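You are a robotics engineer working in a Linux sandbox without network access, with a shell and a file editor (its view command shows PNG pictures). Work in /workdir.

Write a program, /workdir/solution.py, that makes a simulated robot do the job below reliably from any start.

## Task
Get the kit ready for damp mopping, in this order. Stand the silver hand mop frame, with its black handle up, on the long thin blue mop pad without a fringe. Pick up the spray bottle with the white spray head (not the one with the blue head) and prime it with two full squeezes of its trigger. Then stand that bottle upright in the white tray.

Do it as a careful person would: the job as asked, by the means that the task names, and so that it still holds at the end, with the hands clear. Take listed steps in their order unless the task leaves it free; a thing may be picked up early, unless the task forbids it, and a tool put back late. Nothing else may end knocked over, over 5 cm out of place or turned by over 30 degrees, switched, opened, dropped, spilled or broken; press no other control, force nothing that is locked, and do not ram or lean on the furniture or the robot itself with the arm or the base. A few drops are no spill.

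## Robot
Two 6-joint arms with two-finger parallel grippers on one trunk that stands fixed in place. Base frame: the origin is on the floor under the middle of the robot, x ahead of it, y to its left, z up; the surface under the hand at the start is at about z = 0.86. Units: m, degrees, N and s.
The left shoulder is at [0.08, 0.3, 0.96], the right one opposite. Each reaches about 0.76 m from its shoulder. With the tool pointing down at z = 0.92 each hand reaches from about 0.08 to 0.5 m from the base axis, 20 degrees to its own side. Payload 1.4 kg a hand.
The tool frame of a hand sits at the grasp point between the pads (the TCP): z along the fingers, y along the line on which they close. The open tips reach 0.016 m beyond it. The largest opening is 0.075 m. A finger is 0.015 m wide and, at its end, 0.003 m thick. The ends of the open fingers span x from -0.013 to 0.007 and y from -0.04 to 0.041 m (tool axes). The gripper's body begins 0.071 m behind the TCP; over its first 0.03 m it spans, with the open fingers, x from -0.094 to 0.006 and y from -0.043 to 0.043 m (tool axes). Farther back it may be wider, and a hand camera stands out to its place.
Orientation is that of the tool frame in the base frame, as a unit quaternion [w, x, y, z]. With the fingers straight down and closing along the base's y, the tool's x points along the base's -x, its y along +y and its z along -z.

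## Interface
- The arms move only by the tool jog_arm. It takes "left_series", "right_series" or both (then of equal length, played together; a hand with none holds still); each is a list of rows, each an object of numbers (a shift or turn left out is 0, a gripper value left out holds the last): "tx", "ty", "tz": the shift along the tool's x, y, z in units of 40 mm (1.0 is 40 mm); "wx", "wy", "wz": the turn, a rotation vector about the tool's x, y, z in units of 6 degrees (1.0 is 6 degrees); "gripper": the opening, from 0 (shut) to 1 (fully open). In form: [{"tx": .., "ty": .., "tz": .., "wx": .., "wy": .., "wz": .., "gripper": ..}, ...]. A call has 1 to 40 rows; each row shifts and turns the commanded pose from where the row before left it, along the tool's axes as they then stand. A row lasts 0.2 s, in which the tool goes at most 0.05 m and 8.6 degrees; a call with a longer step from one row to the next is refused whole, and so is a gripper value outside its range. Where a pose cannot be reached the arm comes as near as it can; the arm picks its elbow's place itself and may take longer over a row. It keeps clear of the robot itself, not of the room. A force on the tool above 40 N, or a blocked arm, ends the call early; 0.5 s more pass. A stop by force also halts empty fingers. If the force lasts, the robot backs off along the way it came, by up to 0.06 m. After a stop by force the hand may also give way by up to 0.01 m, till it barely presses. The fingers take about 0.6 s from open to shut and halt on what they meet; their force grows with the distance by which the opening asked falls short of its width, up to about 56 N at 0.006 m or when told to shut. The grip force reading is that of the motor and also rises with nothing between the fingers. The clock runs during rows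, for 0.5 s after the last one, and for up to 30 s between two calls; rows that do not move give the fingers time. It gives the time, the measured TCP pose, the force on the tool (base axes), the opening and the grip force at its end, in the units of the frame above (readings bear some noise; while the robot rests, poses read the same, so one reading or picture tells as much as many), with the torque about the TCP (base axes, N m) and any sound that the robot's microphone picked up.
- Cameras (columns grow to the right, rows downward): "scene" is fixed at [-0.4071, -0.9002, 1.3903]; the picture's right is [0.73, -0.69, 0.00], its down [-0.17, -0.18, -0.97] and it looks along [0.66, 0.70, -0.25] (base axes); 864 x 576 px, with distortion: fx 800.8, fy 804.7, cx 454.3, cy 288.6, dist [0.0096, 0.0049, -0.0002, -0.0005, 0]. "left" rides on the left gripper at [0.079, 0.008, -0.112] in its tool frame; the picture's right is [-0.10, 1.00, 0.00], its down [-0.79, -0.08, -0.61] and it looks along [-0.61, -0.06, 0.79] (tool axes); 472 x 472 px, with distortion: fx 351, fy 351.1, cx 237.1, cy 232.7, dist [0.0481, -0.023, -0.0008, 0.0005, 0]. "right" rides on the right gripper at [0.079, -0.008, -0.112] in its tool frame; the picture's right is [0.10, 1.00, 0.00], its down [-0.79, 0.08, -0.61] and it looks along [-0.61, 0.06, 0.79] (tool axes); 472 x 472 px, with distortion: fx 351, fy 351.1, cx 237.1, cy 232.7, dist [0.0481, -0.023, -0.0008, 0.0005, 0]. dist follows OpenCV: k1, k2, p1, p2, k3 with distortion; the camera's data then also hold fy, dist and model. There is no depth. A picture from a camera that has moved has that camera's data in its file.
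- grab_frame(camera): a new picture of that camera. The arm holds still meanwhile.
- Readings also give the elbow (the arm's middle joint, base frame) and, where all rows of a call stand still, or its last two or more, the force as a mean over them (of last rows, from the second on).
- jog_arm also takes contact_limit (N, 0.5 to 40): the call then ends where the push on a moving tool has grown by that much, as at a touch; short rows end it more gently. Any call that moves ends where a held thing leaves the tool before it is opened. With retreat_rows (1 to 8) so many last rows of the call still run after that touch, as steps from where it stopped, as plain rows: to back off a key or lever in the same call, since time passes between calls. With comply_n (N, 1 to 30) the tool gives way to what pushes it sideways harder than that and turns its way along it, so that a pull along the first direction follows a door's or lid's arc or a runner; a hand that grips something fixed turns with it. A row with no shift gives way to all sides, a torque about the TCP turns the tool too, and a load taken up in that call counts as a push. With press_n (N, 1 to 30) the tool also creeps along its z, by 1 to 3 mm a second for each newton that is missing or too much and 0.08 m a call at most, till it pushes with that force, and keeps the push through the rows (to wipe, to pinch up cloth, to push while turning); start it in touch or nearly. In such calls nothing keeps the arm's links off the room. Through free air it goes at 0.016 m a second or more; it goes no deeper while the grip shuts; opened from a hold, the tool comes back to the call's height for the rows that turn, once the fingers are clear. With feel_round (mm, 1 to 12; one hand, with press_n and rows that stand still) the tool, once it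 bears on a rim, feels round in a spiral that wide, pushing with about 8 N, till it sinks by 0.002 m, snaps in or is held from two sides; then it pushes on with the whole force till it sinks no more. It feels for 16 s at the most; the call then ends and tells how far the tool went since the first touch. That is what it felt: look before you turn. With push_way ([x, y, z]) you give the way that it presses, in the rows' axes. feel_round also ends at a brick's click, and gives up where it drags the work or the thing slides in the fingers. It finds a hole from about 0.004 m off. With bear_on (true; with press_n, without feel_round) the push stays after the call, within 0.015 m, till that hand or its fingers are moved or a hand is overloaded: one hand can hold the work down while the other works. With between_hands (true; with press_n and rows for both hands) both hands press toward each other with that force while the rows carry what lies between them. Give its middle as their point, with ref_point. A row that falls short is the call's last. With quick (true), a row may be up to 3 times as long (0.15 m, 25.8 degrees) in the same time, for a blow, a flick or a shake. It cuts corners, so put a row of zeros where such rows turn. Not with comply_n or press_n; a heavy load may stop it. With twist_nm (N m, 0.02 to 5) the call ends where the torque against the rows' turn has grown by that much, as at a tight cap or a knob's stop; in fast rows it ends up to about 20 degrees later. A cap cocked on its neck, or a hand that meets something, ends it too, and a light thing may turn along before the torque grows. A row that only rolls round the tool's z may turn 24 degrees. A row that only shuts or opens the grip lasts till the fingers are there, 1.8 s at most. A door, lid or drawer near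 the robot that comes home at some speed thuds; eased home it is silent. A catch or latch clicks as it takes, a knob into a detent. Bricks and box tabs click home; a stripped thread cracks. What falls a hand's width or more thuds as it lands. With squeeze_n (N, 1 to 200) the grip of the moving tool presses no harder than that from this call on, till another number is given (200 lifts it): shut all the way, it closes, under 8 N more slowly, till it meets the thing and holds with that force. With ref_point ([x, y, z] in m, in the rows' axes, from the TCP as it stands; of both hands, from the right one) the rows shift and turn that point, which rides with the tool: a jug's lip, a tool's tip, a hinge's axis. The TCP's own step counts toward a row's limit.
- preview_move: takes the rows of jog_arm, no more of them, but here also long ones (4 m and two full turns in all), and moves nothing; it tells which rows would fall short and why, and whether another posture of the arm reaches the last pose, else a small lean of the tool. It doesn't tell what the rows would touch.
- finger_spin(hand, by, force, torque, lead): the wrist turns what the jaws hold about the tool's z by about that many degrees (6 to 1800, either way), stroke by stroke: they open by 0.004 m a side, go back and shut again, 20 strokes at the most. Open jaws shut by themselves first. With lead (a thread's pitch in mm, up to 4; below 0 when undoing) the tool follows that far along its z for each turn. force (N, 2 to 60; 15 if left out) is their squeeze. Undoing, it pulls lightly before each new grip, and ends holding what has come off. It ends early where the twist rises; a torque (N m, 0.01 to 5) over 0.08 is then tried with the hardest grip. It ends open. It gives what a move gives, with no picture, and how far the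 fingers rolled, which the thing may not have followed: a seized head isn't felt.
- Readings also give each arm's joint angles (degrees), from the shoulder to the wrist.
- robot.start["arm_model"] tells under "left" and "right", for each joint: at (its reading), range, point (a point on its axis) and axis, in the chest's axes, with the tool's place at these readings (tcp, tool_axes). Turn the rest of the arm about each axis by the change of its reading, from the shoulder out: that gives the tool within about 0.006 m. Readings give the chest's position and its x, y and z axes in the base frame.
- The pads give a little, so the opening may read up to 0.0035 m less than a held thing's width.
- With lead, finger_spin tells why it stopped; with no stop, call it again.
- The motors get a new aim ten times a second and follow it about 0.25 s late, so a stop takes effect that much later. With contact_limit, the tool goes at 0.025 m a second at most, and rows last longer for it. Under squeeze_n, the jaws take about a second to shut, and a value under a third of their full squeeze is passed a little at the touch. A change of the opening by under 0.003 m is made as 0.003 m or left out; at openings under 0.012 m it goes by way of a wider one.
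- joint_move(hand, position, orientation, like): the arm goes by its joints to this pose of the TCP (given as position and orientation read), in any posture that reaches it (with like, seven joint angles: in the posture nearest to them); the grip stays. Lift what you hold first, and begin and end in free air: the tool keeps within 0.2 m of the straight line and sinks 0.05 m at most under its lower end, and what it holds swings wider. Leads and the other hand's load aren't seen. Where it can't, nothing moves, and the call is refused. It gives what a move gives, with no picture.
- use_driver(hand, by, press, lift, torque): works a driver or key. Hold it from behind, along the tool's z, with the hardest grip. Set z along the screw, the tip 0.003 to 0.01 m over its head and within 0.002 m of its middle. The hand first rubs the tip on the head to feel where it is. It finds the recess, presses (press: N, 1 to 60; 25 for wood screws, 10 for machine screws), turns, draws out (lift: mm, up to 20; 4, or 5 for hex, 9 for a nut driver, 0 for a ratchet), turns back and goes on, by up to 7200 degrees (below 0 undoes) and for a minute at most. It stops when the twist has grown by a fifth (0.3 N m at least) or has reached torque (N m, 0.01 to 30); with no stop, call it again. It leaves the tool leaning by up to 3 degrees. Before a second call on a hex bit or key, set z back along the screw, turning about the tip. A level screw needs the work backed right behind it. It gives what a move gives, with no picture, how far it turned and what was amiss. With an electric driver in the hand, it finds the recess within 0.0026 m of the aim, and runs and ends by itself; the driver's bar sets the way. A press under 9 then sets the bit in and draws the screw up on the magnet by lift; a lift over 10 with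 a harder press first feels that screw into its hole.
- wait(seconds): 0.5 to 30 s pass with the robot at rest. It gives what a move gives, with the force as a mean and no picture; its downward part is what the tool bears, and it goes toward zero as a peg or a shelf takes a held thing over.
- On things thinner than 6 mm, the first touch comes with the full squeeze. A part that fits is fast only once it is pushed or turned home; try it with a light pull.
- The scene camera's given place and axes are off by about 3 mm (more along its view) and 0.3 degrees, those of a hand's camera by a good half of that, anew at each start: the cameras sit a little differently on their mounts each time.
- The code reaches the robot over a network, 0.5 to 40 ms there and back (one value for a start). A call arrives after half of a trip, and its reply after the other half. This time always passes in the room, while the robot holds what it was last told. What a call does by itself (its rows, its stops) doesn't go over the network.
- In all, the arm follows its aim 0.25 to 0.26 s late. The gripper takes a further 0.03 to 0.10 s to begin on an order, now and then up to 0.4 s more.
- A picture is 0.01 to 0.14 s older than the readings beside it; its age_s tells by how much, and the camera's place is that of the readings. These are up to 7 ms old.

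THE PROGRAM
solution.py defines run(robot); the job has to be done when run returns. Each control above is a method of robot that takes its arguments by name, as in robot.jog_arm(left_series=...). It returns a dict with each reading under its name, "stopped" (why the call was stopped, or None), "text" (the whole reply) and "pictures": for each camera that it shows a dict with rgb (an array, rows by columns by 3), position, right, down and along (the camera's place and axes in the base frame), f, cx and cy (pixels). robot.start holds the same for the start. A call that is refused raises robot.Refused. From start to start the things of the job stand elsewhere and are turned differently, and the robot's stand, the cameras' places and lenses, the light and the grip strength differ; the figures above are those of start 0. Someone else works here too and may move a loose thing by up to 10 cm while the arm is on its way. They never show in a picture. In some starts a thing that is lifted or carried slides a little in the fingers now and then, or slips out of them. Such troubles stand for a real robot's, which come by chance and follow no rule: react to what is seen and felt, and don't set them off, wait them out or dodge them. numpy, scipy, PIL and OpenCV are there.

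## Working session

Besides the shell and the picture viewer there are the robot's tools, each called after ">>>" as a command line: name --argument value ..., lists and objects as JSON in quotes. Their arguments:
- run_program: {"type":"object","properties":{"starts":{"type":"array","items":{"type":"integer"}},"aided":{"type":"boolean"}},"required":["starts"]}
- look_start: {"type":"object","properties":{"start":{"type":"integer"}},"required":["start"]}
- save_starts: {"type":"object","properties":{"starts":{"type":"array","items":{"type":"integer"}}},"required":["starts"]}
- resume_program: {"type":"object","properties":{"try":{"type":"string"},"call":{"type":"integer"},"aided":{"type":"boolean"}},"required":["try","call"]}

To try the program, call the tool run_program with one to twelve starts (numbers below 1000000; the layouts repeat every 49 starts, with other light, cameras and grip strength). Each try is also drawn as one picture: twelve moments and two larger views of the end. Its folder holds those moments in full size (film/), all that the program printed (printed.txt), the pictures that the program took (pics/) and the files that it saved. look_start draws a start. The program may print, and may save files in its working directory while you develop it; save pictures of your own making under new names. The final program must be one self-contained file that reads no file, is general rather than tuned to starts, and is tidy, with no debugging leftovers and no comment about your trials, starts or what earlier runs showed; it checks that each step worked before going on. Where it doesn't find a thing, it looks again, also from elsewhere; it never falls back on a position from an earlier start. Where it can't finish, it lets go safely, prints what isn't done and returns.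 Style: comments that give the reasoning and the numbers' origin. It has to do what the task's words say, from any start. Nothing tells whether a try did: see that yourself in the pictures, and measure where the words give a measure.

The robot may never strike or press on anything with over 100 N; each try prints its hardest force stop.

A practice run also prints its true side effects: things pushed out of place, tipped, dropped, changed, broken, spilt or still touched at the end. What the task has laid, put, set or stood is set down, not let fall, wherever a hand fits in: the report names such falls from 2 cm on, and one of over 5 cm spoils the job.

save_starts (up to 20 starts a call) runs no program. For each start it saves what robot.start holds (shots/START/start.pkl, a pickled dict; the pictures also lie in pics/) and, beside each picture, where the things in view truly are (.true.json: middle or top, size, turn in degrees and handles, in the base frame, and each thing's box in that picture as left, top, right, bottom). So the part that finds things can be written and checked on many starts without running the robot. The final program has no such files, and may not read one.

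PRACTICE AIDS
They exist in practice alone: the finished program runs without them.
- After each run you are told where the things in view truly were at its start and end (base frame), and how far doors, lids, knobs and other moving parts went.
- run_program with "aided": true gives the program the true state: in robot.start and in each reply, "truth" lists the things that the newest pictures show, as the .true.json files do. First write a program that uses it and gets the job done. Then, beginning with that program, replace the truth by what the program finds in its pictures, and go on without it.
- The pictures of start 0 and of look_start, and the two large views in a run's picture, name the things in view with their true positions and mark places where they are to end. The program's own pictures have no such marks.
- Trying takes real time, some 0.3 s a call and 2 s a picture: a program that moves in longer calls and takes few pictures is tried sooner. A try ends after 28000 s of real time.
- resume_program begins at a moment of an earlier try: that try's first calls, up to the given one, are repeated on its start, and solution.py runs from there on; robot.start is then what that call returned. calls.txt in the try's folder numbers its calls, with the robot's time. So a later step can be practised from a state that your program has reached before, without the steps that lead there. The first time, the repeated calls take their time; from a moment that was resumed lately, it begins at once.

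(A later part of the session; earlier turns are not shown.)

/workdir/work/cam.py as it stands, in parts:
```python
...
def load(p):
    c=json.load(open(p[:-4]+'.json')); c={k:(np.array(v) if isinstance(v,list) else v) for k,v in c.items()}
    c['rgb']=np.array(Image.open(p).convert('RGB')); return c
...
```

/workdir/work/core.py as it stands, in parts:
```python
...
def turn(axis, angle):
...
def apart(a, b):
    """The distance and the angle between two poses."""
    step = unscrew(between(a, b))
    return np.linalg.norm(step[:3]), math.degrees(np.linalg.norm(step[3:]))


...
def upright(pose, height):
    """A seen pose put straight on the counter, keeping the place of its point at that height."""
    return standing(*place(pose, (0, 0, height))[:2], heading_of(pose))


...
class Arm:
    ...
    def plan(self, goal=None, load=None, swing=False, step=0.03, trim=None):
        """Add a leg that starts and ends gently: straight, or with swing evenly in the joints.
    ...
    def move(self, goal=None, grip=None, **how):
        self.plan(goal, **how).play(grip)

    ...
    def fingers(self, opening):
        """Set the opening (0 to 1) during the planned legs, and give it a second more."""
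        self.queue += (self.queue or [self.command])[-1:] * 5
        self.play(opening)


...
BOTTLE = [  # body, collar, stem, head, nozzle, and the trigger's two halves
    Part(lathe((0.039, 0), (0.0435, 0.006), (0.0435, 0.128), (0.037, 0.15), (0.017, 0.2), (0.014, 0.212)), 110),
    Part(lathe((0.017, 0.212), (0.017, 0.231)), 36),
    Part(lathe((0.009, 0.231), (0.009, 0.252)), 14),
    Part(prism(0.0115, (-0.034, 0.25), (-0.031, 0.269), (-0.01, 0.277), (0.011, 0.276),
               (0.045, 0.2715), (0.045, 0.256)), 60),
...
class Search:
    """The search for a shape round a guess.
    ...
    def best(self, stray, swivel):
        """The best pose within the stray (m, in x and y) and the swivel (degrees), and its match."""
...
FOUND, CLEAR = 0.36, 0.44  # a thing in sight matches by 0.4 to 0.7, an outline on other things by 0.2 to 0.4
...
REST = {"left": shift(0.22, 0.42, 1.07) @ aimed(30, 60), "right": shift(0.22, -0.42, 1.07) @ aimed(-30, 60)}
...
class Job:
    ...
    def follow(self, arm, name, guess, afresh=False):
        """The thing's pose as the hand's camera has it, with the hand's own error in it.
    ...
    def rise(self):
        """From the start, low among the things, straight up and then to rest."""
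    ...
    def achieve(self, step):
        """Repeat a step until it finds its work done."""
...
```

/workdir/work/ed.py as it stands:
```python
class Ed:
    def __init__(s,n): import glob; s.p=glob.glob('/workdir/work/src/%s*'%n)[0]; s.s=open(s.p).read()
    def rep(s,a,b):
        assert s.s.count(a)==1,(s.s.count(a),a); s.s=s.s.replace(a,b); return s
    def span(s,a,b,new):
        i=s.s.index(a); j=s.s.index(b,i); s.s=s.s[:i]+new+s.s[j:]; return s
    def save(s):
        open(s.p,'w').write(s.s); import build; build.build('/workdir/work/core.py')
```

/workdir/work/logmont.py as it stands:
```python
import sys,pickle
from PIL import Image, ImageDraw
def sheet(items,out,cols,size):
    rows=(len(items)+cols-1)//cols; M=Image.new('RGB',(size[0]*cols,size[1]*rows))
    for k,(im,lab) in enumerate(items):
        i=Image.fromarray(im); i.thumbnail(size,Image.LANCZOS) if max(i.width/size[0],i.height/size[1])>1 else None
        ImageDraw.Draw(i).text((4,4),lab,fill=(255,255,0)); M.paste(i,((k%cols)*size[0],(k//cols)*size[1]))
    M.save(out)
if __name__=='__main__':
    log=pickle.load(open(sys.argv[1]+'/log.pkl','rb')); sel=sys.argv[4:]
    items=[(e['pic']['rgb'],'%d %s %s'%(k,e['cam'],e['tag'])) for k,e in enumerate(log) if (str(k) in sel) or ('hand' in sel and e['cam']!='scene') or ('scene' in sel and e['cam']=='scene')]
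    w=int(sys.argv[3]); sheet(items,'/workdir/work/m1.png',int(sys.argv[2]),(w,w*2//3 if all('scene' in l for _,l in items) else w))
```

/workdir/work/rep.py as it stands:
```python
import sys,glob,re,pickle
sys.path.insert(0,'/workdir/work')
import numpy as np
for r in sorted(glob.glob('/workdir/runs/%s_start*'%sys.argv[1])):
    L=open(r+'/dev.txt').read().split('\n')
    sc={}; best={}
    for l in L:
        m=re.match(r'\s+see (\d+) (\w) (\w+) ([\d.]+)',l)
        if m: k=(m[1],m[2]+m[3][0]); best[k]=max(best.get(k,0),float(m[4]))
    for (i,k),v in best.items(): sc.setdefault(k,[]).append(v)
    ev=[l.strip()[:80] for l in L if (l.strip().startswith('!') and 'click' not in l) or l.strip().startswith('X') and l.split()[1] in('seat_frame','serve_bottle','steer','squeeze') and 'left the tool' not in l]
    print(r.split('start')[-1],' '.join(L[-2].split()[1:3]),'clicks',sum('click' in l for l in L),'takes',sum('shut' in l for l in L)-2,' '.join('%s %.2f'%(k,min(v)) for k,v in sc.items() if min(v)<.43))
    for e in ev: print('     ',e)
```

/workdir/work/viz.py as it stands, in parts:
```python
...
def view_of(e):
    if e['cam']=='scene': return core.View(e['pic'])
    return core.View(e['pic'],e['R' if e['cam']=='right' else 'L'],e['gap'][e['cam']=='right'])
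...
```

>>> run_program --starts '[1,17,26,33,35,44]' --aided true

```text
start 1: the program ran to its end; ended at 235 s after 123 calls; force stops 0; side effects: none; picture: runs/032_start1/film.png
truly, at the start (base frame, m): hand mop frame middle [0.47, -0.289, 0.902], turned -97.0 degrees; damp mop pad middle [0.65, -0.31, 0.865], its own corners [[0.589, -0.111, 0.865], [0.576, -0.504, 0.865], [0.711, -0.509, 0.865], [0.724, -0.116, 0.865]], 100% lying open; disinfectant spray bottle middle [0.6, 0.01, 0.975], turned -90.0 degrees; trigger middle [0.6, 0.047, 1.094], turned to -0.0 degrees (shut 0.0, open 20.0); soaking tray middle [0.491, 0.353, 0.895], turned -6.0 degrees; pad drawer middle [0.59, 0.557, 0.719], slid to 0.0 (shut 0.0, open 0.4); brush drawer middle [0.59, 0.0, 0.719], slid to 0.0 (shut 0.0, open 0.4); high absorbency mop pad middle [0.8, 0.27, 0.871], its own corners [[0.723, 0.467, 0.871], [0.737, 0.068, 0.871], [0.877, 0.073, 0.871], [0.863, 0.472, 0.871]], 100% lying open; spray head middle [0.6, 0.021, 1.011], turned -90.0 degrees; glove drawer middle [0.59, -0.557, 0.719], slid to 0.0 (shut 0.0, open 0.4)
truly, at the end (base frame, m): hand mop frame middle [0.651, -0.305, 0.912], turned -90.0 degrees; damp mop pad middle [0.65, -0.313, 0.865], its own corners [[0.59, -0.113, 0.865], [0.575, -0.507, 0.865], [0.71, -0.512, 0.865], [0.725, -0.119, 0.865]], 100% lying open; disinfectant spray bottle middle [0.493, 0.356, 0.979], turned 166.0 degrees; trigger middle [0.529, 0.347, 1.098], turned to -0.0 degrees (shut 0.0, open 20.0); soaking tray middle [0.491, 0.353, 0.895], turned -6.0 degrees; spray head middle [0.504, 0.354, 1.015], turned 166.0 degrees
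truly, parts that move: trigger turns from 0 (shut) to 20 (open) degrees: -0 at the start, -0 to 20 on the way, -0 at the end; pad drawer slides from 0 (shut) to 400 (open) mm: 0 at the start, 0 to 0 on the way, 0 at the end; brush drawer slides from 0 (shut) to 400 (open) mm: 0 at the start, 0 to 0 on the way, 0 at the end; glove drawer slides from 0 (shut) to 400 (open) mm: 0 at the start, 0 to 0 on the way, 0 at the end
stale frame [ 0.05 -0.07]
stale pad [0.05 0.05]
stale bottle [ 0.02 -0.08]
stale tray [0.02 0.07]
Done: the frame stands on the pad, and the primed bottle in the tray.

start 17: the program ran to its end; ended at 231 s after 133 calls; force stops 0; side effects: none; picture: runs/032_start17/film.png
truly, at the start (base frame, m): hand mop frame middle [0.428, -0.376, 0.902], turned 80.0 degrees; damp mop pad middle [0.6, -0.36, 0.865], its own corners [[0.539, -0.161, 0.865], [0.526, -0.554, 0.865], [0.661, -0.559, 0.865], [0.674, -0.166, 0.865]], 100% lying open; disinfectant spray bottle middle [0.55, -0.04, 0.975], turned -90.0 degrees; trigger middle [0.55, -0.003, 1.094], turned to -0.0 degrees (shut 0.0, open 20.0); soaking tray middle [0.47, 0.239, 0.895], turned 5.0 degrees; pad drawer middle [0.54, 0.507, 0.719], slid to 0.0 (shut 0.0, open 0.4); glove drawer middle [0.54, -0.607, 0.719], slid to 0.0 (shut 0.0, open 0.4); high absorbency mop pad middle [0.75, 0.22, 0.871], its own corners [[0.673, 0.417, 0.871], [0.687, 0.018, 0.871], [0.827, 0.023, 0.871], [0.813, 0.422, 0.871]], 100% lying open; brush drawer middle [0.54, -0.05, 0.719], slid to 0.0 (shut 0.0, open 0.4); spray head middle [0.55, -0.029, 1.011], turned -90.0 degrees
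truly, at the end (base frame, m): hand mop frame middle [0.604, -0.366, 0.912], turned 89.0 degrees; damp mop pad middle [0.597, -0.365, 0.865], its own corners [[0.539, -0.165, 0.865], [0.52, -0.559, 0.865], [0.655, -0.565, 0.865], [0.673, -0.171, 0.865]], 100% lying open; disinfectant spray bottle middle [0.469, 0.242, 0.979], turned 151.0 degrees; trigger middle [0.501, 0.224, 1.098], turned to -0.0 degrees (shut 0.0, open 20.0); soaking tray middle [0.47, 0.239, 0.895], turned 5.0 degrees; spray head middle [0.479, 0.236, 1.015], turned 151.0 degrees
truly, parts that move: trigger turns from 0 (shut) to 20 (open) degrees: -0 at the start, -0 to 20 on the way, -0 at the end; pad drawer slides from 0 (shut) to 400 (open) mm: 0 at the start, 0 to 0 on the way, 0 at the end; glove drawer slides from 0 (shut) to 400 (open) mm: 0 at the start, 0 to 0 on the way, 0 at the end; brush drawer slides from 0 (shut) to 400 (open) mm: 0 at the start, 0 to 0 on the way, 0 at the end
stale frame [ 0.06 -0.07]
stale pad [0.08 0.02]
stale bottle [-0.09 -0.01]
stale tray [-0.06  0.03]
Done: the frame stands on the pad, and the primed bottle in the tray.

start 26: the program ran to its end; ended at 194 s after 102 calls; force stops 0; side effects: none; picture: runs/032_start26/film.png
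truly, at the start (base frame, m): hand mop frame middle [0.422, -0.301, 0.902], turned -92.0 degrees; damp mop pad middle [0.6, -0.26, 0.865], its own corners [[0.539, -0.061, 0.865], [0.526, -0.454, 0.865], [0.661, -0.459, 0.865], [0.674, -0.066, 0.865]], 100% lying open; disinfectant spray bottle middle [0.55, 0.06, 0.975], turned -90.0 degrees; trigger middle [0.55, 0.097, 1.094], turned to -0.0 degrees (shut 0.0, open 20.0); soaking tray middle [0.486, 0.394, 0.895], turned 163.0 degrees; glove drawer middle [0.54, -0.507, 0.719], slid to 0.0 (shut 0.0, open 0.4); brush drawer middle [0.54, 0.05, 0.719], slid to 0.0 (shut 0.0, open 0.4); high absorbency mop pad middle [0.75, 0.32, 0.871], its own corners [[0.673, 0.517, 0.871], [0.687, 0.118, 0.871], [0.827, 0.123, 0.871], [0.813, 0.522, 0.871]], 100% lying open; spray head middle [0.55, 0.071, 1.011], turned -90.0 degrees; pad drawer middle [0.54, 0.607, 0.719], slid to 0.0 (shut 0.0, open 0.4); sponge middle [0.76, -0.55, 0.876]
truly, at the end (base frame, m): hand mop frame middle [0.597, -0.259, 0.912], turned -94.0 degrees; damp mop pad middle [0.601, -0.259, 0.865], its own corners [[0.54, -0.06, 0.865], [0.527, -0.454, 0.865], [0.662, -0.458, 0.865], [0.675, -0.065, 0.865]], 100% lying open; disinfectant spray bottle middle [0.486, 0.396, 0.979], turned 164.0 degrees; trigger middle [0.522, 0.386, 1.098], turned to -0.0 degrees (shut 0.0, open 20.0); soaking tray middle [0.486, 0.394, 0.895], turned 163.0 degrees; spray head middle [0.497, 0.393, 1.015], turned 164.0 degrees
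truly, parts that move: trigger turns from 0 (shut) to 20 (open) degrees: -0 at the start, -0 to 20 on the way, -0 at the end; glove drawer slides from 0 (shut) to 400 (open) mm: 0 at the start, 0 to 0 on the way, 0 at the end; brush drawer slides from 0 (shut) to 400 (open) mm: 0 at the start, 0 to 0 on the way, 0 at the end; pad drawer slides from 0 (shut) to 400 (open) mm: 0 at the start, 0 to 0 on the way, 0 at the end
stale frame [-0.04  0.06]
stale pad [0.03 0.06]
stale bottle [ 0.02 -0.1 ]
stale tray [ 0.02 -0.06]
Done: the frame stands on the pad, and the primed bottle in the tray.

start 33: the program ran to its end; ended at 250 s after 135 calls; force stops 0; side effects: none; picture: runs/032_start33/film.png
truly, at the start (base frame, m): hand mop frame middle [0.418, -0.442, 0.902], turned -89.0 degrees; damp mop pad middle [0.6, -0.36, 0.865], its own corners [[0.539, -0.161, 0.865], [0.526, -0.554, 0.865], [0.661, -0.559, 0.865], [0.674, -0.166, 0.865]], 100% lying open; disinfectant spray bottle middle [0.55, -0.04, 0.975], turned -90.0 degrees; trigger middle [0.55, -0.003, 1.094], turned to -0.0 degrees (shut 0.0, open 20.0); soaking tray middle [0.434, 0.227, 0.895], turned 178.0 degrees; pad drawer middle [0.54, 0.507, 0.719], slid to 0.0 (shut 0.0, open 0.4); glove drawer middle [0.54, -0.607, 0.719], slid to 0.0 (shut 0.0, open 0.4); high absorbency mop pad middle [0.75, 0.22, 0.871], its own corners [[0.673, 0.417, 0.871], [0.687, 0.018, 0.871], [0.827, 0.023, 0.871], [0.813, 0.422, 0.871]], 100% lying open; brush drawer middle [0.54, -0.05, 0.719], slid to 0.0 (shut 0.0, open 0.4); spray head middle [0.55, -0.029, 1.011], turned -90.0 degrees
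truly, at the end (base frame, m): hand mop frame middle [0.597, -0.348, 0.912], turned -92.0 degrees; damp mop pad middle [0.597, -0.357, 0.865], its own corners [[0.536, -0.158, 0.865], [0.522, -0.551, 0.865], [0.657, -0.556, 0.865], [0.671, -0.162, 0.865]], 100% lying open; disinfectant spray bottle middle [0.432, 0.237, 0.979], turned 165.0 degrees; trigger middle [0.468, 0.227, 1.098], turned to -0.0 degrees (shut 0.0, open 20.0); soaking tray middle [0.434, 0.227, 0.895], turned 178.0 degrees; spray head middle [0.442, 0.234, 1.015], turned 165.0 degrees
truly, parts that move: trigger turns from 0 (shut) to 20 (open) degrees: -0 at the start, -0 to 20 on the way, -0 at the end; pad drawer slides from 0 (shut) to 400 (open) mm: 0 at the start, 0 to 0 on the way, 0 at the end; glove drawer slides from 0 (shut) to 400 (open) mm: 0 at the start, 0 to 0 on the way, 0 at the end; brush drawer slides from 0 (shut) to 400 (open) mm: 0 at the start, 0 to 0 on the way, 0 at the end; trigger turns from 0 (shut) to 20 (open) degrees: -0 at the start, -0 to -0 on the way, -0 at the end; trigger turns from 0 (shut) to 20 (open) degrees: -0 at the start, -0 to -0 on the way, -0 at the end
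stale frame [-0.05  0.04]
stale pad [-0.06  0.06]
stale bottle [ 0.06 -0.07]
stale tray [-0.02 -0.07]
Done: the frame stands on the pad, and the primed bottle in the tray.

start 35: the program ran to its end; ended at 238 s after 131 calls; force stops 0; side effects: none; picture: runs/032_start35/film.png
truly, at the start (base frame, m): hand mop frame middle [0.44, -0.26, 0.902], turned -90.0 degrees; damp mop pad middle [0.6, -0.26, 0.865], its own corners [[0.539, -0.061, 0.865], [0.526, -0.454, 0.865], [0.661, -0.459, 0.865], [0.674, -0.066, 0.865]], 100% lying open; disinfectant spray bottle middle [0.55, 0.06, 0.975], turned -90.0 degrees; trigger middle [0.55, 0.097, 1.094], turned to -0.0 degrees (shut 0.0, open 20.0); soaking tray middle [0.489, 0.387, 0.895], turned -178.0 degrees; high absorbency mop pad middle [0.75, 0.32, 0.871], its own corners [[0.673, 0.517, 0.871], [0.687, 0.118, 0.871], [0.827, 0.123, 0.871], [0.813, 0.522, 0.871]], 100% lying open; glove drawer middle [0.54, -0.507, 0.719], slid to 0.0 (shut 0.0, open 0.4); spray head middle [0.55, 0.071, 1.011], turned -90.0 degrees; sponge middle [0.76, -0.55, 0.876]
truly, at the end (base frame, m): hand mop frame middle [0.597, -0.247, 0.912], turned -91.0 degrees; damp mop pad middle [0.598, -0.257, 0.865], its own corners [[0.537, -0.058, 0.865], [0.524, -0.452, 0.865], [0.659, -0.457, 0.865], [0.672, -0.063, 0.865]], 100% lying open; disinfectant spray bottle middle [0.487, 0.38, 0.979], turned 166.0 degrees; trigger middle [0.523, 0.37, 1.098], turned to -0.0 degrees (shut 0.0, open 20.0); soaking tray middle [0.489, 0.387, 0.895], turned -178.0 degrees; spray head middle [0.498, 0.377, 1.015], turned 166.0 degrees
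truly, parts that move: trigger turns from 0 (shut) to 20 (open) degrees: -0 at the start, -0 to 20 on the way, -0 at the end; glove drawer slides from 0 (shut) to 400 (open) mm: 0 at the start, 0 to 0 on the way, 0 at the end; brush drawer slides from 0 (shut) to 400 (open) mm: 0 at the start, 0 to 0 on the way, 0 at the end
stale frame [-0.07 -0.05]
stale pad [-0.05  0.07]
stale bottle [-0.05  0.07]
stale tray [-0.03 -0.06]
Done: the frame stands on the pad, and the primed bottle in the tray.

start 44: the program ran to its end; ended at 192 s after 106 calls; force stops 0; side effects: none; picture: runs/032_start44/film.png
truly, at the start (base frame, m): hand mop frame middle [0.441, -0.284, 0.902], turned 83.0 degrees; damp mop pad middle [0.65, -0.31, 0.865], its own corners [[0.589, -0.111, 0.865], [0.576, -0.504, 0.865], [0.711, -0.509, 0.865], [0.724, -0.116, 0.865]], 100% lying open; disinfectant spray bottle middle [0.6, 0.01, 0.975], turned -90.0 degrees; trigger middle [0.6, 0.047, 1.094], turned to -0.0 degrees (shut 0.0, open 20.0); soaking tray middle [0.552, 0.312, 0.895], turned 177.0 degrees; glove drawer middle [0.59, -0.557, 0.719], slid to 0.0 (shut 0.0, open 0.4); pad drawer middle [0.59, 0.557, 0.719], slid to 0.0 (shut 0.0, open 0.4); brush drawer middle [0.59, 0.0, 0.719], slid to 0.0 (shut 0.0, open 0.4)
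truly, at the end (base frame, m): hand mop frame middle [0.647, -0.318, 0.912], turned 88.0 degrees; damp mop pad middle [0.649, -0.312, 0.865], its own corners [[0.589, -0.113, 0.865], [0.575, -0.506, 0.865], [0.71, -0.511, 0.865], [0.724, -0.118, 0.865]], 100% lying open; disinfectant spray bottle middle [0.547, 0.324, 0.979], turned 149.0 degrees; trigger middle [0.579, 0.305, 1.098], turned to -0.0 degrees (shut 0.0, open 20.0); soaking tray middle [0.552, 0.312, 0.895], turned 177.0 degrees; spray head middle [0.557, 0.319, 1.015], turned 149.0 degrees
truly, parts that move: trigger turns from 0 (shut) to 20 (open) degrees: -0 at the start, -0 to 20 on the way, -0 at the end; glove drawer slides from 0 (shut) to 400 (open) mm: 0 at the start, 0 to 0 on the way, 0 at the end; pad drawer slides from 0 (shut) to 400 (open) mm: 0 at the start, 0 to 0 on the way, 0 at the end; brush drawer slides from 0 (shut) to 400 (open) mm: 0 at the start, 0 to 0 on the way, 0 at the end; trigger turns from 0 (shut) to 20 (open) degrees: -0 at the start, -0 to -0 on the way, -0 at the end; trigger turns from 0 (shut) to 20 (open) degrees: -0 at the start, -0 to -0 on the way, -0 at the end
stale frame [0.06 0.02]
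stale pad [-0.01  0.07]
stale bottle [0.04 0.06]
stale tray [ 0.04 -0.08]
Done: the frame stands on the pad, and the primed bottle in the tray.
```

```bash
cd /workdir; cat solution.py; python3 work/rep.py 032; python3 work/rep.py 031; grep -c joint_move runs/032_*/calls.txt; cat work/moved.py
```

```text
import sys; sys.path.insert(0,'/workdir/work')
import inject
def run(robot): inject.run(robot)
1 calls 123 clicks 2 takes 4 sf 0.33 rp 0.25 sp 0.38 rb 0.42
17 calls 133 clicks 2 takes 4 rf 0.40
26 calls 102 clicks 2 takes 3 sf 0.34
33 calls 135 clicks 2 takes 4 sb 0.26 st 0.26
      ! 90 stopped in row 17 (left hand): the arm was blocked; the commanded pose is n
35 calls 131 clicks 2 takes 4 sf 0.37 rf 0.38
44 calls 106 clicks 2 takes 3 rf 0.33 rp 0.06
32 calls 134 clicks 2 takes 4 sp 0.01 sb 0.30 rf 0.41 st 0.39 lb 0.42
      ! 93 stopped in row 11 (left hand): the arm was blocked; the commanded pose is n
47 calls 104 clicks 2 takes 3 rf 0.42
runs/032_start1/calls.txt:0
runs/032_start17/calls.txt:0
runs/032_start26/calls.txt:0
runs/032_start33/calls.txt:1
runs/032_start35/calls.txt:0
runs/032_start44/calls.txt:0
import sys,pickle,glob,numpy as np
for r in sorted(glob.glob('/workdir/runs/%s_start*'%sys.argv[1])):
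    try: log=pickle.load(open(r+'/log.pkl','rb'))
    except Exception: continue
    first={}; out={}; touched=set()
    for k,e in enumerate(log):
        if e['gap'][1]<.025 : touched.add('hand mop frame')
        if e['cam']=='right' and e['fits'] and e['fits'][0][0]=='bottle' and abs(e['R'][2,2])<.1 and np.linalg.norm(e['R'][:2,3]-e['fits'][0][1][:2,3])<.02: touched.add('disinfectant spray bottle')
        for n,t in e['T'].items():
            if n in('trigger','spray head'): continue
            p=np.array(t['centre'],float)
            first.setdefault(n,p)
            if n not in touched and np.linalg.norm(p-first[n])>.02 and n not in out: out[n]=(k,(p-first[n]).round(3).tolist())
    if out: print(r[-12:],out)
```

```bash
cd /workdir; awk '/^stand_in_tray/{c++} c>=1' runs/032_start33/dev.txt | cut -c1-110; echo; awk '/^stand_in_tray/{c++} c>=1' runs/031_start32/dev.txt | cut -c1-110; echo; grep -v steer runs/032_start44/dev.txt | head -48 | cut -c1-110; python3 work/moved.py 025;python3 work/moved.py 032
```

```text
stand_in_tray call 116 t 206.5
    see 36 s tray 0.41 [1.5 9.7 1.9] hd 91 lean 0
      TRUE bottle [0.424 0.159 0.96 ] hd 0 lean 1
    see 37 s tray 0.51 [11.7 72.8  1.5] hd 91 lean 0
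    see 37 s tray 0.24 [0.761 0.224 0.861] hd 27 lean 0
    see 38 r tray 0.49 [22.4 85.6 26.2] hd 89 lean 3
      TRUE bottle [0.429 0.237 0.959] hd -14 lean 2
    see 39 s tray 0.45 [  0.4 -11.6   2.6] hd 89 lean 0
   put_down l 128 miss [2.3 0.2 0.4] 0.1 trim [0. 0. 0.] lead 2 gap 0.0639
   rest l 129 miss [-0.8  0.9 -2.2] 0.1 trim [0. 0. 0.] lead 3 gap 0.0639
serve_bottle call 129 t 238.7
      TRUE bottle [0.432 0.237 0.864] hd -14 lean 0
    see 40 s tray 0.44 [2.9 4.2 1.2] hd 90 lean 0
    see 41 s bottle 0.17 [  51.6 -155.5   -1.6] hd -20 lean 0
    see 41 s bottle 0.18 [-1.4 -1.2 -1. ] hd 39 lean 0
    see 41 s bottle 0.26 [0.36  0.542 0.869] hd 56 lean 0
    see 41 s bottle 0.26 [-0.1 -0.1  8.7] hd 56 lean 0
    see 42 r bottle 0.47 [-0.8  7.9 15.6] hd -17 lean 4
    see 42 r bottle 0.46 [ 1.5  5.9 12.5] hd 76 lean 4
seat_frame call 134 t 248.7
    see 43 s frame 0.56 [0.6 1.2 3.1] hd 88 lean 0
    see 43 s pad 0.57 [ 7.5  7.4 -0.9] hd 88 lean 0
end calls 135 t 248.7 cpu 52 pics 44

stand_in_tray call 117 t 201.7
      TRUE bottle [ 0.437 -0.018  0.894] hd -19 lean 2
    see 37 s tray 0.40 [50.9  1.3 -7.4] hd 85 lean 0
    see 37 s tray 0.22 [0.852 0.268 0.847] hd 168 lean 1
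    see 38 r tray 0.59 [ -4.1   0.  -14. ] hd 93 lean 2
      TRUE bottle [0.506 0.25  0.963] hd -16 lean 4
    see 39 s tray 0.53 [29.2 -4.7  3.1] hd 90 lean 0
   put_down l 127 miss [ 3.3 -0.7  1.7] 0.5 trim [0. 0. 0.] lead 4 gap 0.0632
   rest l 128 miss [1.6 0.4 1.3] 0.8 trim [0. 0. 0.] lead 2 gap 0.0632
serve_bottle call 128 t 231.6
      TRUE bottle [0.507 0.25  0.864] hd -17 lean 0
    see 40 s tray 0.50 [-3.  -1.7  4.3] hd 91 lean 0
    see 41 s bottle 0.28 [104.8 -21.    0.2] hd -4 lean 0
    see 41 s bottle 0.30 [-3.4 -3.3  1.6] hd 24 lean 0
    see 41 s bottle 0.17 [ 0.769 -0.27   0.848] hd 93 lean 0
    see 41 s bottle 0.20 [55.2 44.1 -5.7] hd 53 lean 0
    see 42 r bottle 0.45 [-17.2  -0.3 -15.7] hd -16 lean 2
    see 42 r bottle 0.48 [ -1.9  -0.9 -14.7] hd 58 lean 2
seat_frame call 133 t 241.7
    see 43 s frame 0.52 [ 0.7 -0.2  0.5] hd 88 lean 0
    see 43 s pad 0.58 [-1.1 13.6  0.1] hd 87 lean 0
end calls 134 t 241.7 cpu 50 pics 44

      TRUE frame [ 0.441 -0.284  0.86 ] hd 83 lean 0
      TRUE pad [ 0.65 -0.31  0.86] hd 88 lean 0
      TRUE bottle [0.6  0.01 0.86] hd 90 lean 0
      TRUE tray [0.552 0.312 0.86 ] hd 177 lean 0
rise call 0 t 0
seat_frame call 2 t 7.4
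    see 0 s frame 0.43 [ 0.436 -0.285  0.856] hd 83 lean 0
    see 1 r frame 0.54 [17.5  7.1 22.6] hd 85 lean 6
    see 1 r pad 0.06 [-64.8  29.7  -0.9] hd 101 lean 6
    see 2 s pad 0.61 [ 0.645 -0.304  0.85 ] hd 89 lean 0
    see 3 s bottle 0.52 [0.598 0.005 0.86 ] hd 90 lean 0
    see 3 s bottle 0.53 [-0.  -0.1 -0.4] hd 90 lean 0
    see 4 r frame 0.63 [-53.9 -17.4  12.6] hd 85 lean 6
    see 5 r frame 0.63 [ 0.  -3.9  0.7] hd 85 lean 6
    see 6 r frame 0.65 [-1.4 -0.8 -1.7] hd 85 lean 7
    see 7 r frame 0.62 [-1.9 -1.9 -2.3] hd 85 lean 5
    shut r 0.021 55.8
   take r 18 miss [-0.3 -0.9 -1.5] 0.1 trim [ 0. -1. -2.] lead 1 gap 0.021
   carry_frame r 19 miss [  1.9 -10.4   6.9] 1.9 trim [ 0. -1. -2.] lead 35 gap 0.0199
      TRUE frame [ 0.63  -0.253  0.911] hd 85 lean 0
    see 8 s frame 0.49 [-22.1   2.3 -12.1] hd 83 lean 2
    see 8 s pad 0.54 [ 18.6 -82.6  -4.9] hd 89 lean 1
   carry_frame r 21 miss [ 2.4  1.4 12.4] 2.3 trim [ 0. -1. -2.] lead 33 gap 0.0199
      TRUE frame [ 0.649 -0.317  0.915] hd 87 lean 0
      TRUE bottle [0.561 0.119 0.976] hd -70 lean 91
    see 9 r frame 0.33 [-6.3 -1.5  6.3] hd 89 lean 10
   put_down r 29 miss [ 3.6 -0.4 -4.3] 0.3 trim [0. 0. 0.] lead 6 gap 0.0636
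   rest r 30 miss [ 0.4 -0.8 -3.5] 0.7 trim [0. 0. 0.] lead 4 gap 0.0636
seat_frame call 30 t 61.4
      TRUE frame [ 0.647 -0.318  0.87 ] hd 88 lean 0
      TRUE bottle [0.6   0.011 0.86 ] hd 90 lean 0
    see 10 s frame 0.50 [-6.9 -3.8  1.5] hd 88 lean 1
    see 10 s pad 0.54 [-0.3  5.9  0.1] hd 88 lean 1
serve_bottle call 31 t 61.4
    see 11 s tray 0.57 [0.546 0.315 0.856] hd 87 lean 0
    see 12 s bottle 0.53 [ 0.3  1.6 -0.7] hd 91 lean 0
    see 12 s bottle 0.53 [-0.1  0.1 -0.7] hd 91 lean 0
pick_up_bottle call 33 t 61.4
turn_bottle call 33 t 61.4
    see 13 r bottle 0.52 [-47.9 -53.3  27.4] hd 91 lean 5
    see 14 r bottle 0.57 [ 4.3 -0.3 -7.8] hd 91 lean 7
    see 15 r bottle 0.56 [-2.   0.4 -1.6] hd 91 lean 7
    see 16 r bottle 0.55 [0.5 1.  0.6] hd 90 lean 6
    shut r 0.0319 56.1
   take r 44 miss [ 0.8  0.3 -0.4] 0.3 trim [ 3.  2. -4.] lead 4 gap 0.0319
   put_down r 48 miss [ 2.7  2.  -6.6] 0.7 trim [0. 0. 0.] lead 7 gap 0.0638
      TRUE bottle [0.532 0.011 0.86 ] hd -8 lean 0
    see 17 r bottle 0.53 [ -5.1 -20.9   0.1] hd -7 lean 3
/025_start44 {'disinfectant spray bottle': (18, [-0.073, 0.017, 0.0])}
s/032_start1 {'disinfectant spray bottle': (25, [-0.052, 0.036, 0.0])}
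/032_start44 {'disinfectant spray bottle': (17, [-0.068, 0.001, 0.0])}
```

```bash
cd /workdir/work; python3 - <<'E'
from ed import Ed
Ed('50').rep('''        if match < FOUND:
            self.misses[name] += 1
''','''        if afresh and name == "bottle" and not self.held:  # from afar its head may have been hidden
            other, better = Search(view, BOTTLE, pose, 0.3).best(0.005, 180)
            if better > match + 0.04:
                pose, match = other, better
        if match < FOUND:
            self.misses[name] += 1
''').save()
E
cat > t15.py <<'E'
import sys; sys.path.insert(0,'/workdir/work')
import core,numpy as np,pickle,glob,time
from viz import *
from multiprocessing import Pool
cv2.setNumThreads(1)
def one(r):
    log=pickle.load(open(r+'/log.pkl','rb')); out=[]; rng=np.random.default_rng(len(log))
    for cam in('right','left'):
        es=[e for e in log if e['cam']==cam and e['tag']=='follow' and e['fits'] and e['fits'][0][0]=='bottle']
        if not es: continue
        e=es[0]; ref=max(e['fits'],key=lambda f:f[2]); 
        class J: held={}; misses={'bottle':0}; view=lambda s,c: view_of(e)
        class A: side=cam
        for d in (0,rng.uniform(35,325)):
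            t=time.process_time()
            try: Q=core.Job.follow(J(),A,'bottle',e['fits'][0][3]@core.turn('z',d),True); err=core.apart(core.upright(Q,.22),core.upright(ref[1],.22))
            except core.Trouble: err=(-1,-1)
            out.append((r[-11:],cam[0],round(d),round(1000*err[0]),round(err[1]),round(time.process_time()-t,1)))
    return out
if __name__=='__main__':
    R=sum(Pool(2).map(one,sorted(glob.glob('/workdir/runs/02[235]_start*'))),[])
    print(len(R),np.mean([r[5] for r in R]),[r for r in R if r[4]>8 or r[4]<0 or r[3]>10])
E
OMP_NUM_THREADS=1 python3 t15.py
```

```text
128 1.6773437500000001 [('022_start30', 'r', 164, 11, 1, 2.0), ('023_start36', 'r', 103, 13, 2, 2.1), ('023_start38', 'l', 159, 11, 1, 1.8), ('023_start39', 'r', 180, 18, 2, 2.0), ('025_start46', 'r', 201, 11, 2, 2.2), ('025_start48', 'l', 288, 7, 32, 1.4)]
```

```bash
cd /workdir/work; python3 - <<'E'
from ed import Ed
Ed('50').rep('''        """Open the hand and back out the way it points, as far as the arm can."""
        arm.fingers(1.0)
        if arm.goal[0, 3] > 0.3:
''','''        """Open the hand and back out the way it points, as far as the arm can."""
        arm.plan(load=0).fingers(1.0)
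        if arm.goal[0, 3] > 0.3:  # nearer than that, the hand is short of the counter
''').rep('''            arm.move(REST[side], swing=True)

    def withdraw''','''            arm.move(REST[side], swing=True)
        return True

    def withdraw''').rep("job.achieve(lambda: job.rise() or True)","job.achieve(job.rise)").save()
E
awk 'length>120{print FILENAME": "FNR": "length}' src/*.py; python3 -m pyflakes core.py 2>&1 | head; sed -n '/^# The job/,/# Taking and setting down/p' core.py
```

```text
src/10_geom.py: 222: 128
src/30_vision.py: 203: 123
src/40_plans.py: 75: 122
src/40_plans.py: 89: 128
src/40_plans.py: 92: 127
src/40_plans.py: 113: 134
src/50_job.py: 194: 121
python3.13: No module named pyflakes
# The job. Each round looks first and then does what is still missing.
# ---------------------------------------------------------------------------

SHAPES = {"frame": FRAME, "pad": PAD, "bottle": BOTTLE, "tray": TRAY}
GRIPPED_AT = {"frame": HANDLE, "pad": 0, "bottle": COLLAR, "tray": 0}
FOUND, CLEAR = 0.36, 0.44  # a thing in sight matches by 0.4 to 0.7, an outline on other things by 0.2 to 0.4
MOSTLY = 0.65  # the share of an outline that has to be in sight, since a scrap of it fits many things
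ROUNDS = 12

# At rest the arms are out of the scene camera's way. The lookouts show the counter to a hand's camera.
REST = {"left": shift(0.22, 0.42, 1.07) @ aimed(30, 60), "right": shift(0.22, -0.42, 1.07) @ aimed(-30, 60)}
LOOKOUTS = {
    "ahead right": ("right", shift(0.22, -0.3, 1.12) @ aimed(0, 52)),
    "across right": ("right", shift(0.24, -0.2, 1.14) @ aimed(35, 55)),
    "far across right": ("right", shift(0.25, -0.1, 1.14) @ aimed(55, 50)),
    "ahead left": ("left", shift(0.22, 0.32, 1.12) @ aimed(8, 50)),
    "across left": ("left", shift(0.24, 0.2, 1.14) @ aimed(-35, 55)),
}
BEST_SEEN_FROM = {
    "frame": ("ahead right", "across right", "across left"),
    "pad": ("ahead right", "across right", "across left"),
    "bottle": ("across right", "across left", "far across right", "ahead left"),
    "tray": ("ahead left", "far across right"),
}
# Where on the counter each thing can be served: the middle and half the size of its hand's reach.
RIGHT_REACH, LEFT_REACH = (standing(0.55, -0.3, 90), (0.25, 0.35)), (standing(0.5, 0.3, 90), (0.22, 0.32))
REACH = {"frame": RIGHT_REACH, "pad": RIGHT_REACH, "bottle": (standing(0.55, 0, 90), (0.22, 0.55)), "tray": LEFT_REACH}

Hold = collections.namedtuple("Hold", "name grip home")  # home is the tool's pose where the thing stood


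class Job:
    def __init__(self, robot):
        self.robot = robot
        self.arms = {side: Arm(robot, side) for side in ("left", "right")}
        self.things = {}  # where each thing was last seen
        self.held = {}  # the Hold of each hand that has something
        self.lifted = set()  # things that were taken and not yet set down by hand
        self.nearest = None  # from this x on the counter is known to be there
        # How far the frame's ends may be off the pad's. The pad is 0.03 wider on each side; to be
        # sure of an end, the limit grows toward that with each setting down.
        self.allowed = 0.012
        self.squeezes = 0
        self.misses = dict.fromkeys(SHAPES, 0)  # how often a hand did not find a thing where it was seen

    # Looking

    def view(self, camera):
        picture = self.robot.grab_frame(camera=camera)["pictures"][camera]
        arm = self.arms.get(camera)
        return View(picture, arm.pose, arm.gap) if arm else View(picture)

    def survey(self, camera, name):
        """A picture in which to look for a thing, with the parts marked that the arms and other things hide."""
        view = self.view(camera)
        bottle = self.things.get("bottle")
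        for side, arm in self.arms.items():
            if side != camera:
                view.obstruct(arm.skeleton(), 0.05)
            if side in self.held and self.held[side].name == "bottle":
                bottle = arm.pose @ np.linalg.inv(self.held[side].grip)
        if bottle is not None and name != "bottle":
            view.obstruct(place(bottle, [(0, 0, 0.03), (0, 0, 0.16)]), BOTTLE_RADIUS + 0.008)
        if name == "pad":
            view.cover(FRAME, shift(z=PAD_TOP / 2) @ self.things["frame"], 5)
        return view

    def views(self, name):
        """Pictures that may show a thing: the scene camera's, and a free hand's from the lookouts.

        After two misses a hand looks first, in case the scene camera has misled.
        """
        lookouts = [LOOKOUTS[key] for key in BEST_SEEN_FROM[name] if LOOKOUTS[key][0] not in self.held]
        lookouts.insert(self.misses[name] % 3 == 2, None)
        for lookout in lookouts + [None]:
            if lookout is None:
                yield self.survey("scene", name)
            else:
                side, pose = lookout
                self.arms[side].move(pose, 1.0, swing=True)
                view = self.survey(side, name)
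                self.arms[side].move(REST[side], swing=True)
                yield view

    def spot(self, view, name):
        """The thing's pose in a view, looked for near where it was and then anywhere within reach.

        A faint sighting counts only where the one before bears it out. Else it is noted, and the answer is None.
        """
        shape, known = SHAPES[name], self.things.get(name)
        areas = [] if known is None else [(known, 0.12, 40, 0.0)]
        faint, least = None, FOUND
        for middle, stray, swivel, needed in areas + [(*REACH[name], 90, MOSTLY)]:
            if name == "bottle":  # it is round: first its place, then its heading
                pose, _ = Search(view, shape, middle, needed=needed).best(stray, 10)
                middle, stray, swivel = upright(pose, COLLAR), 0.025, 180
            pose, match = Search(view, shape, middle, needed=needed).best(stray, swivel)
            if name == "bottle" and not has_white_head(view, pose):
                continue
            if known is not None and match > FOUND and np.linalg.norm((view.levelled(pose) - known)[:2, 3]) < 0.05:
                return pose
            match = Outline(view, shape, pose).match(pose[None], 1.5, MOSTLY)[0]
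            if match > CLEAR:
                return pose
            if match > least:
                faint, least = pose, match
        if faint is not None:
            self.note(name, view.levelled(faint))
        return None

    def note(self, name, pose):
        pose = upright(pose, GRIPPED_AT[name])
        if name != "bottle" and heading_of(pose) < 0:  # these look the same from both ends
            pose = pose @ turn("z", 180)
        self.things[name] = pose
        return pose

    def find(self, name):
        for view in self.views(name):
            pose = self.spot(view, name)
            if pose is not None:
                return self.note(name, view.levelled(pose))
        raise Trouble(f"the {name} is not to be seen")

    def follow(self, arm, name, guess, afresh=False):
        """The thing's pose as the hand's camera has it, with the hand's own error in it.

        The hand's pose is read some degrees off, so only this tells where the fingers must go.
        From one look to the next that error changes little.
        """
        view = self.view(arm.side)
        for side, hold in self.held.items():
            if side != arm.side:
                view.cover(gripper(self.arms[side].gap), guess @ hold.grip, 4)
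        pose, match = guess, 0
        for doubt, stray, swivel in ((0.5, 0.005, 4), (1.3, 0.05, 20), (2.5, 0.05, 20))[afresh:]:
            if match < CLEAR:
                other, better = Search(view, SHAPES[name], guess, doubt).best(stray, swivel)
                if better > match + 0.06 * (match > FOUND):  # a wider search fits a little better by chance
                    pose, match = other, better
        if afresh and name == "bottle" and not self.held:  # from afar its head may have been hidden
            other, better = Search(view, BOTTLE, pose, 0.3).best(0.005, 180)
            if better > match + 0.04:
                pose, match = other, better
        if match < FOUND:
            self.misses[name] += 1
            raise Trouble(f"the {name} is not where it was")
        return pose

    # Taking and setting down
```

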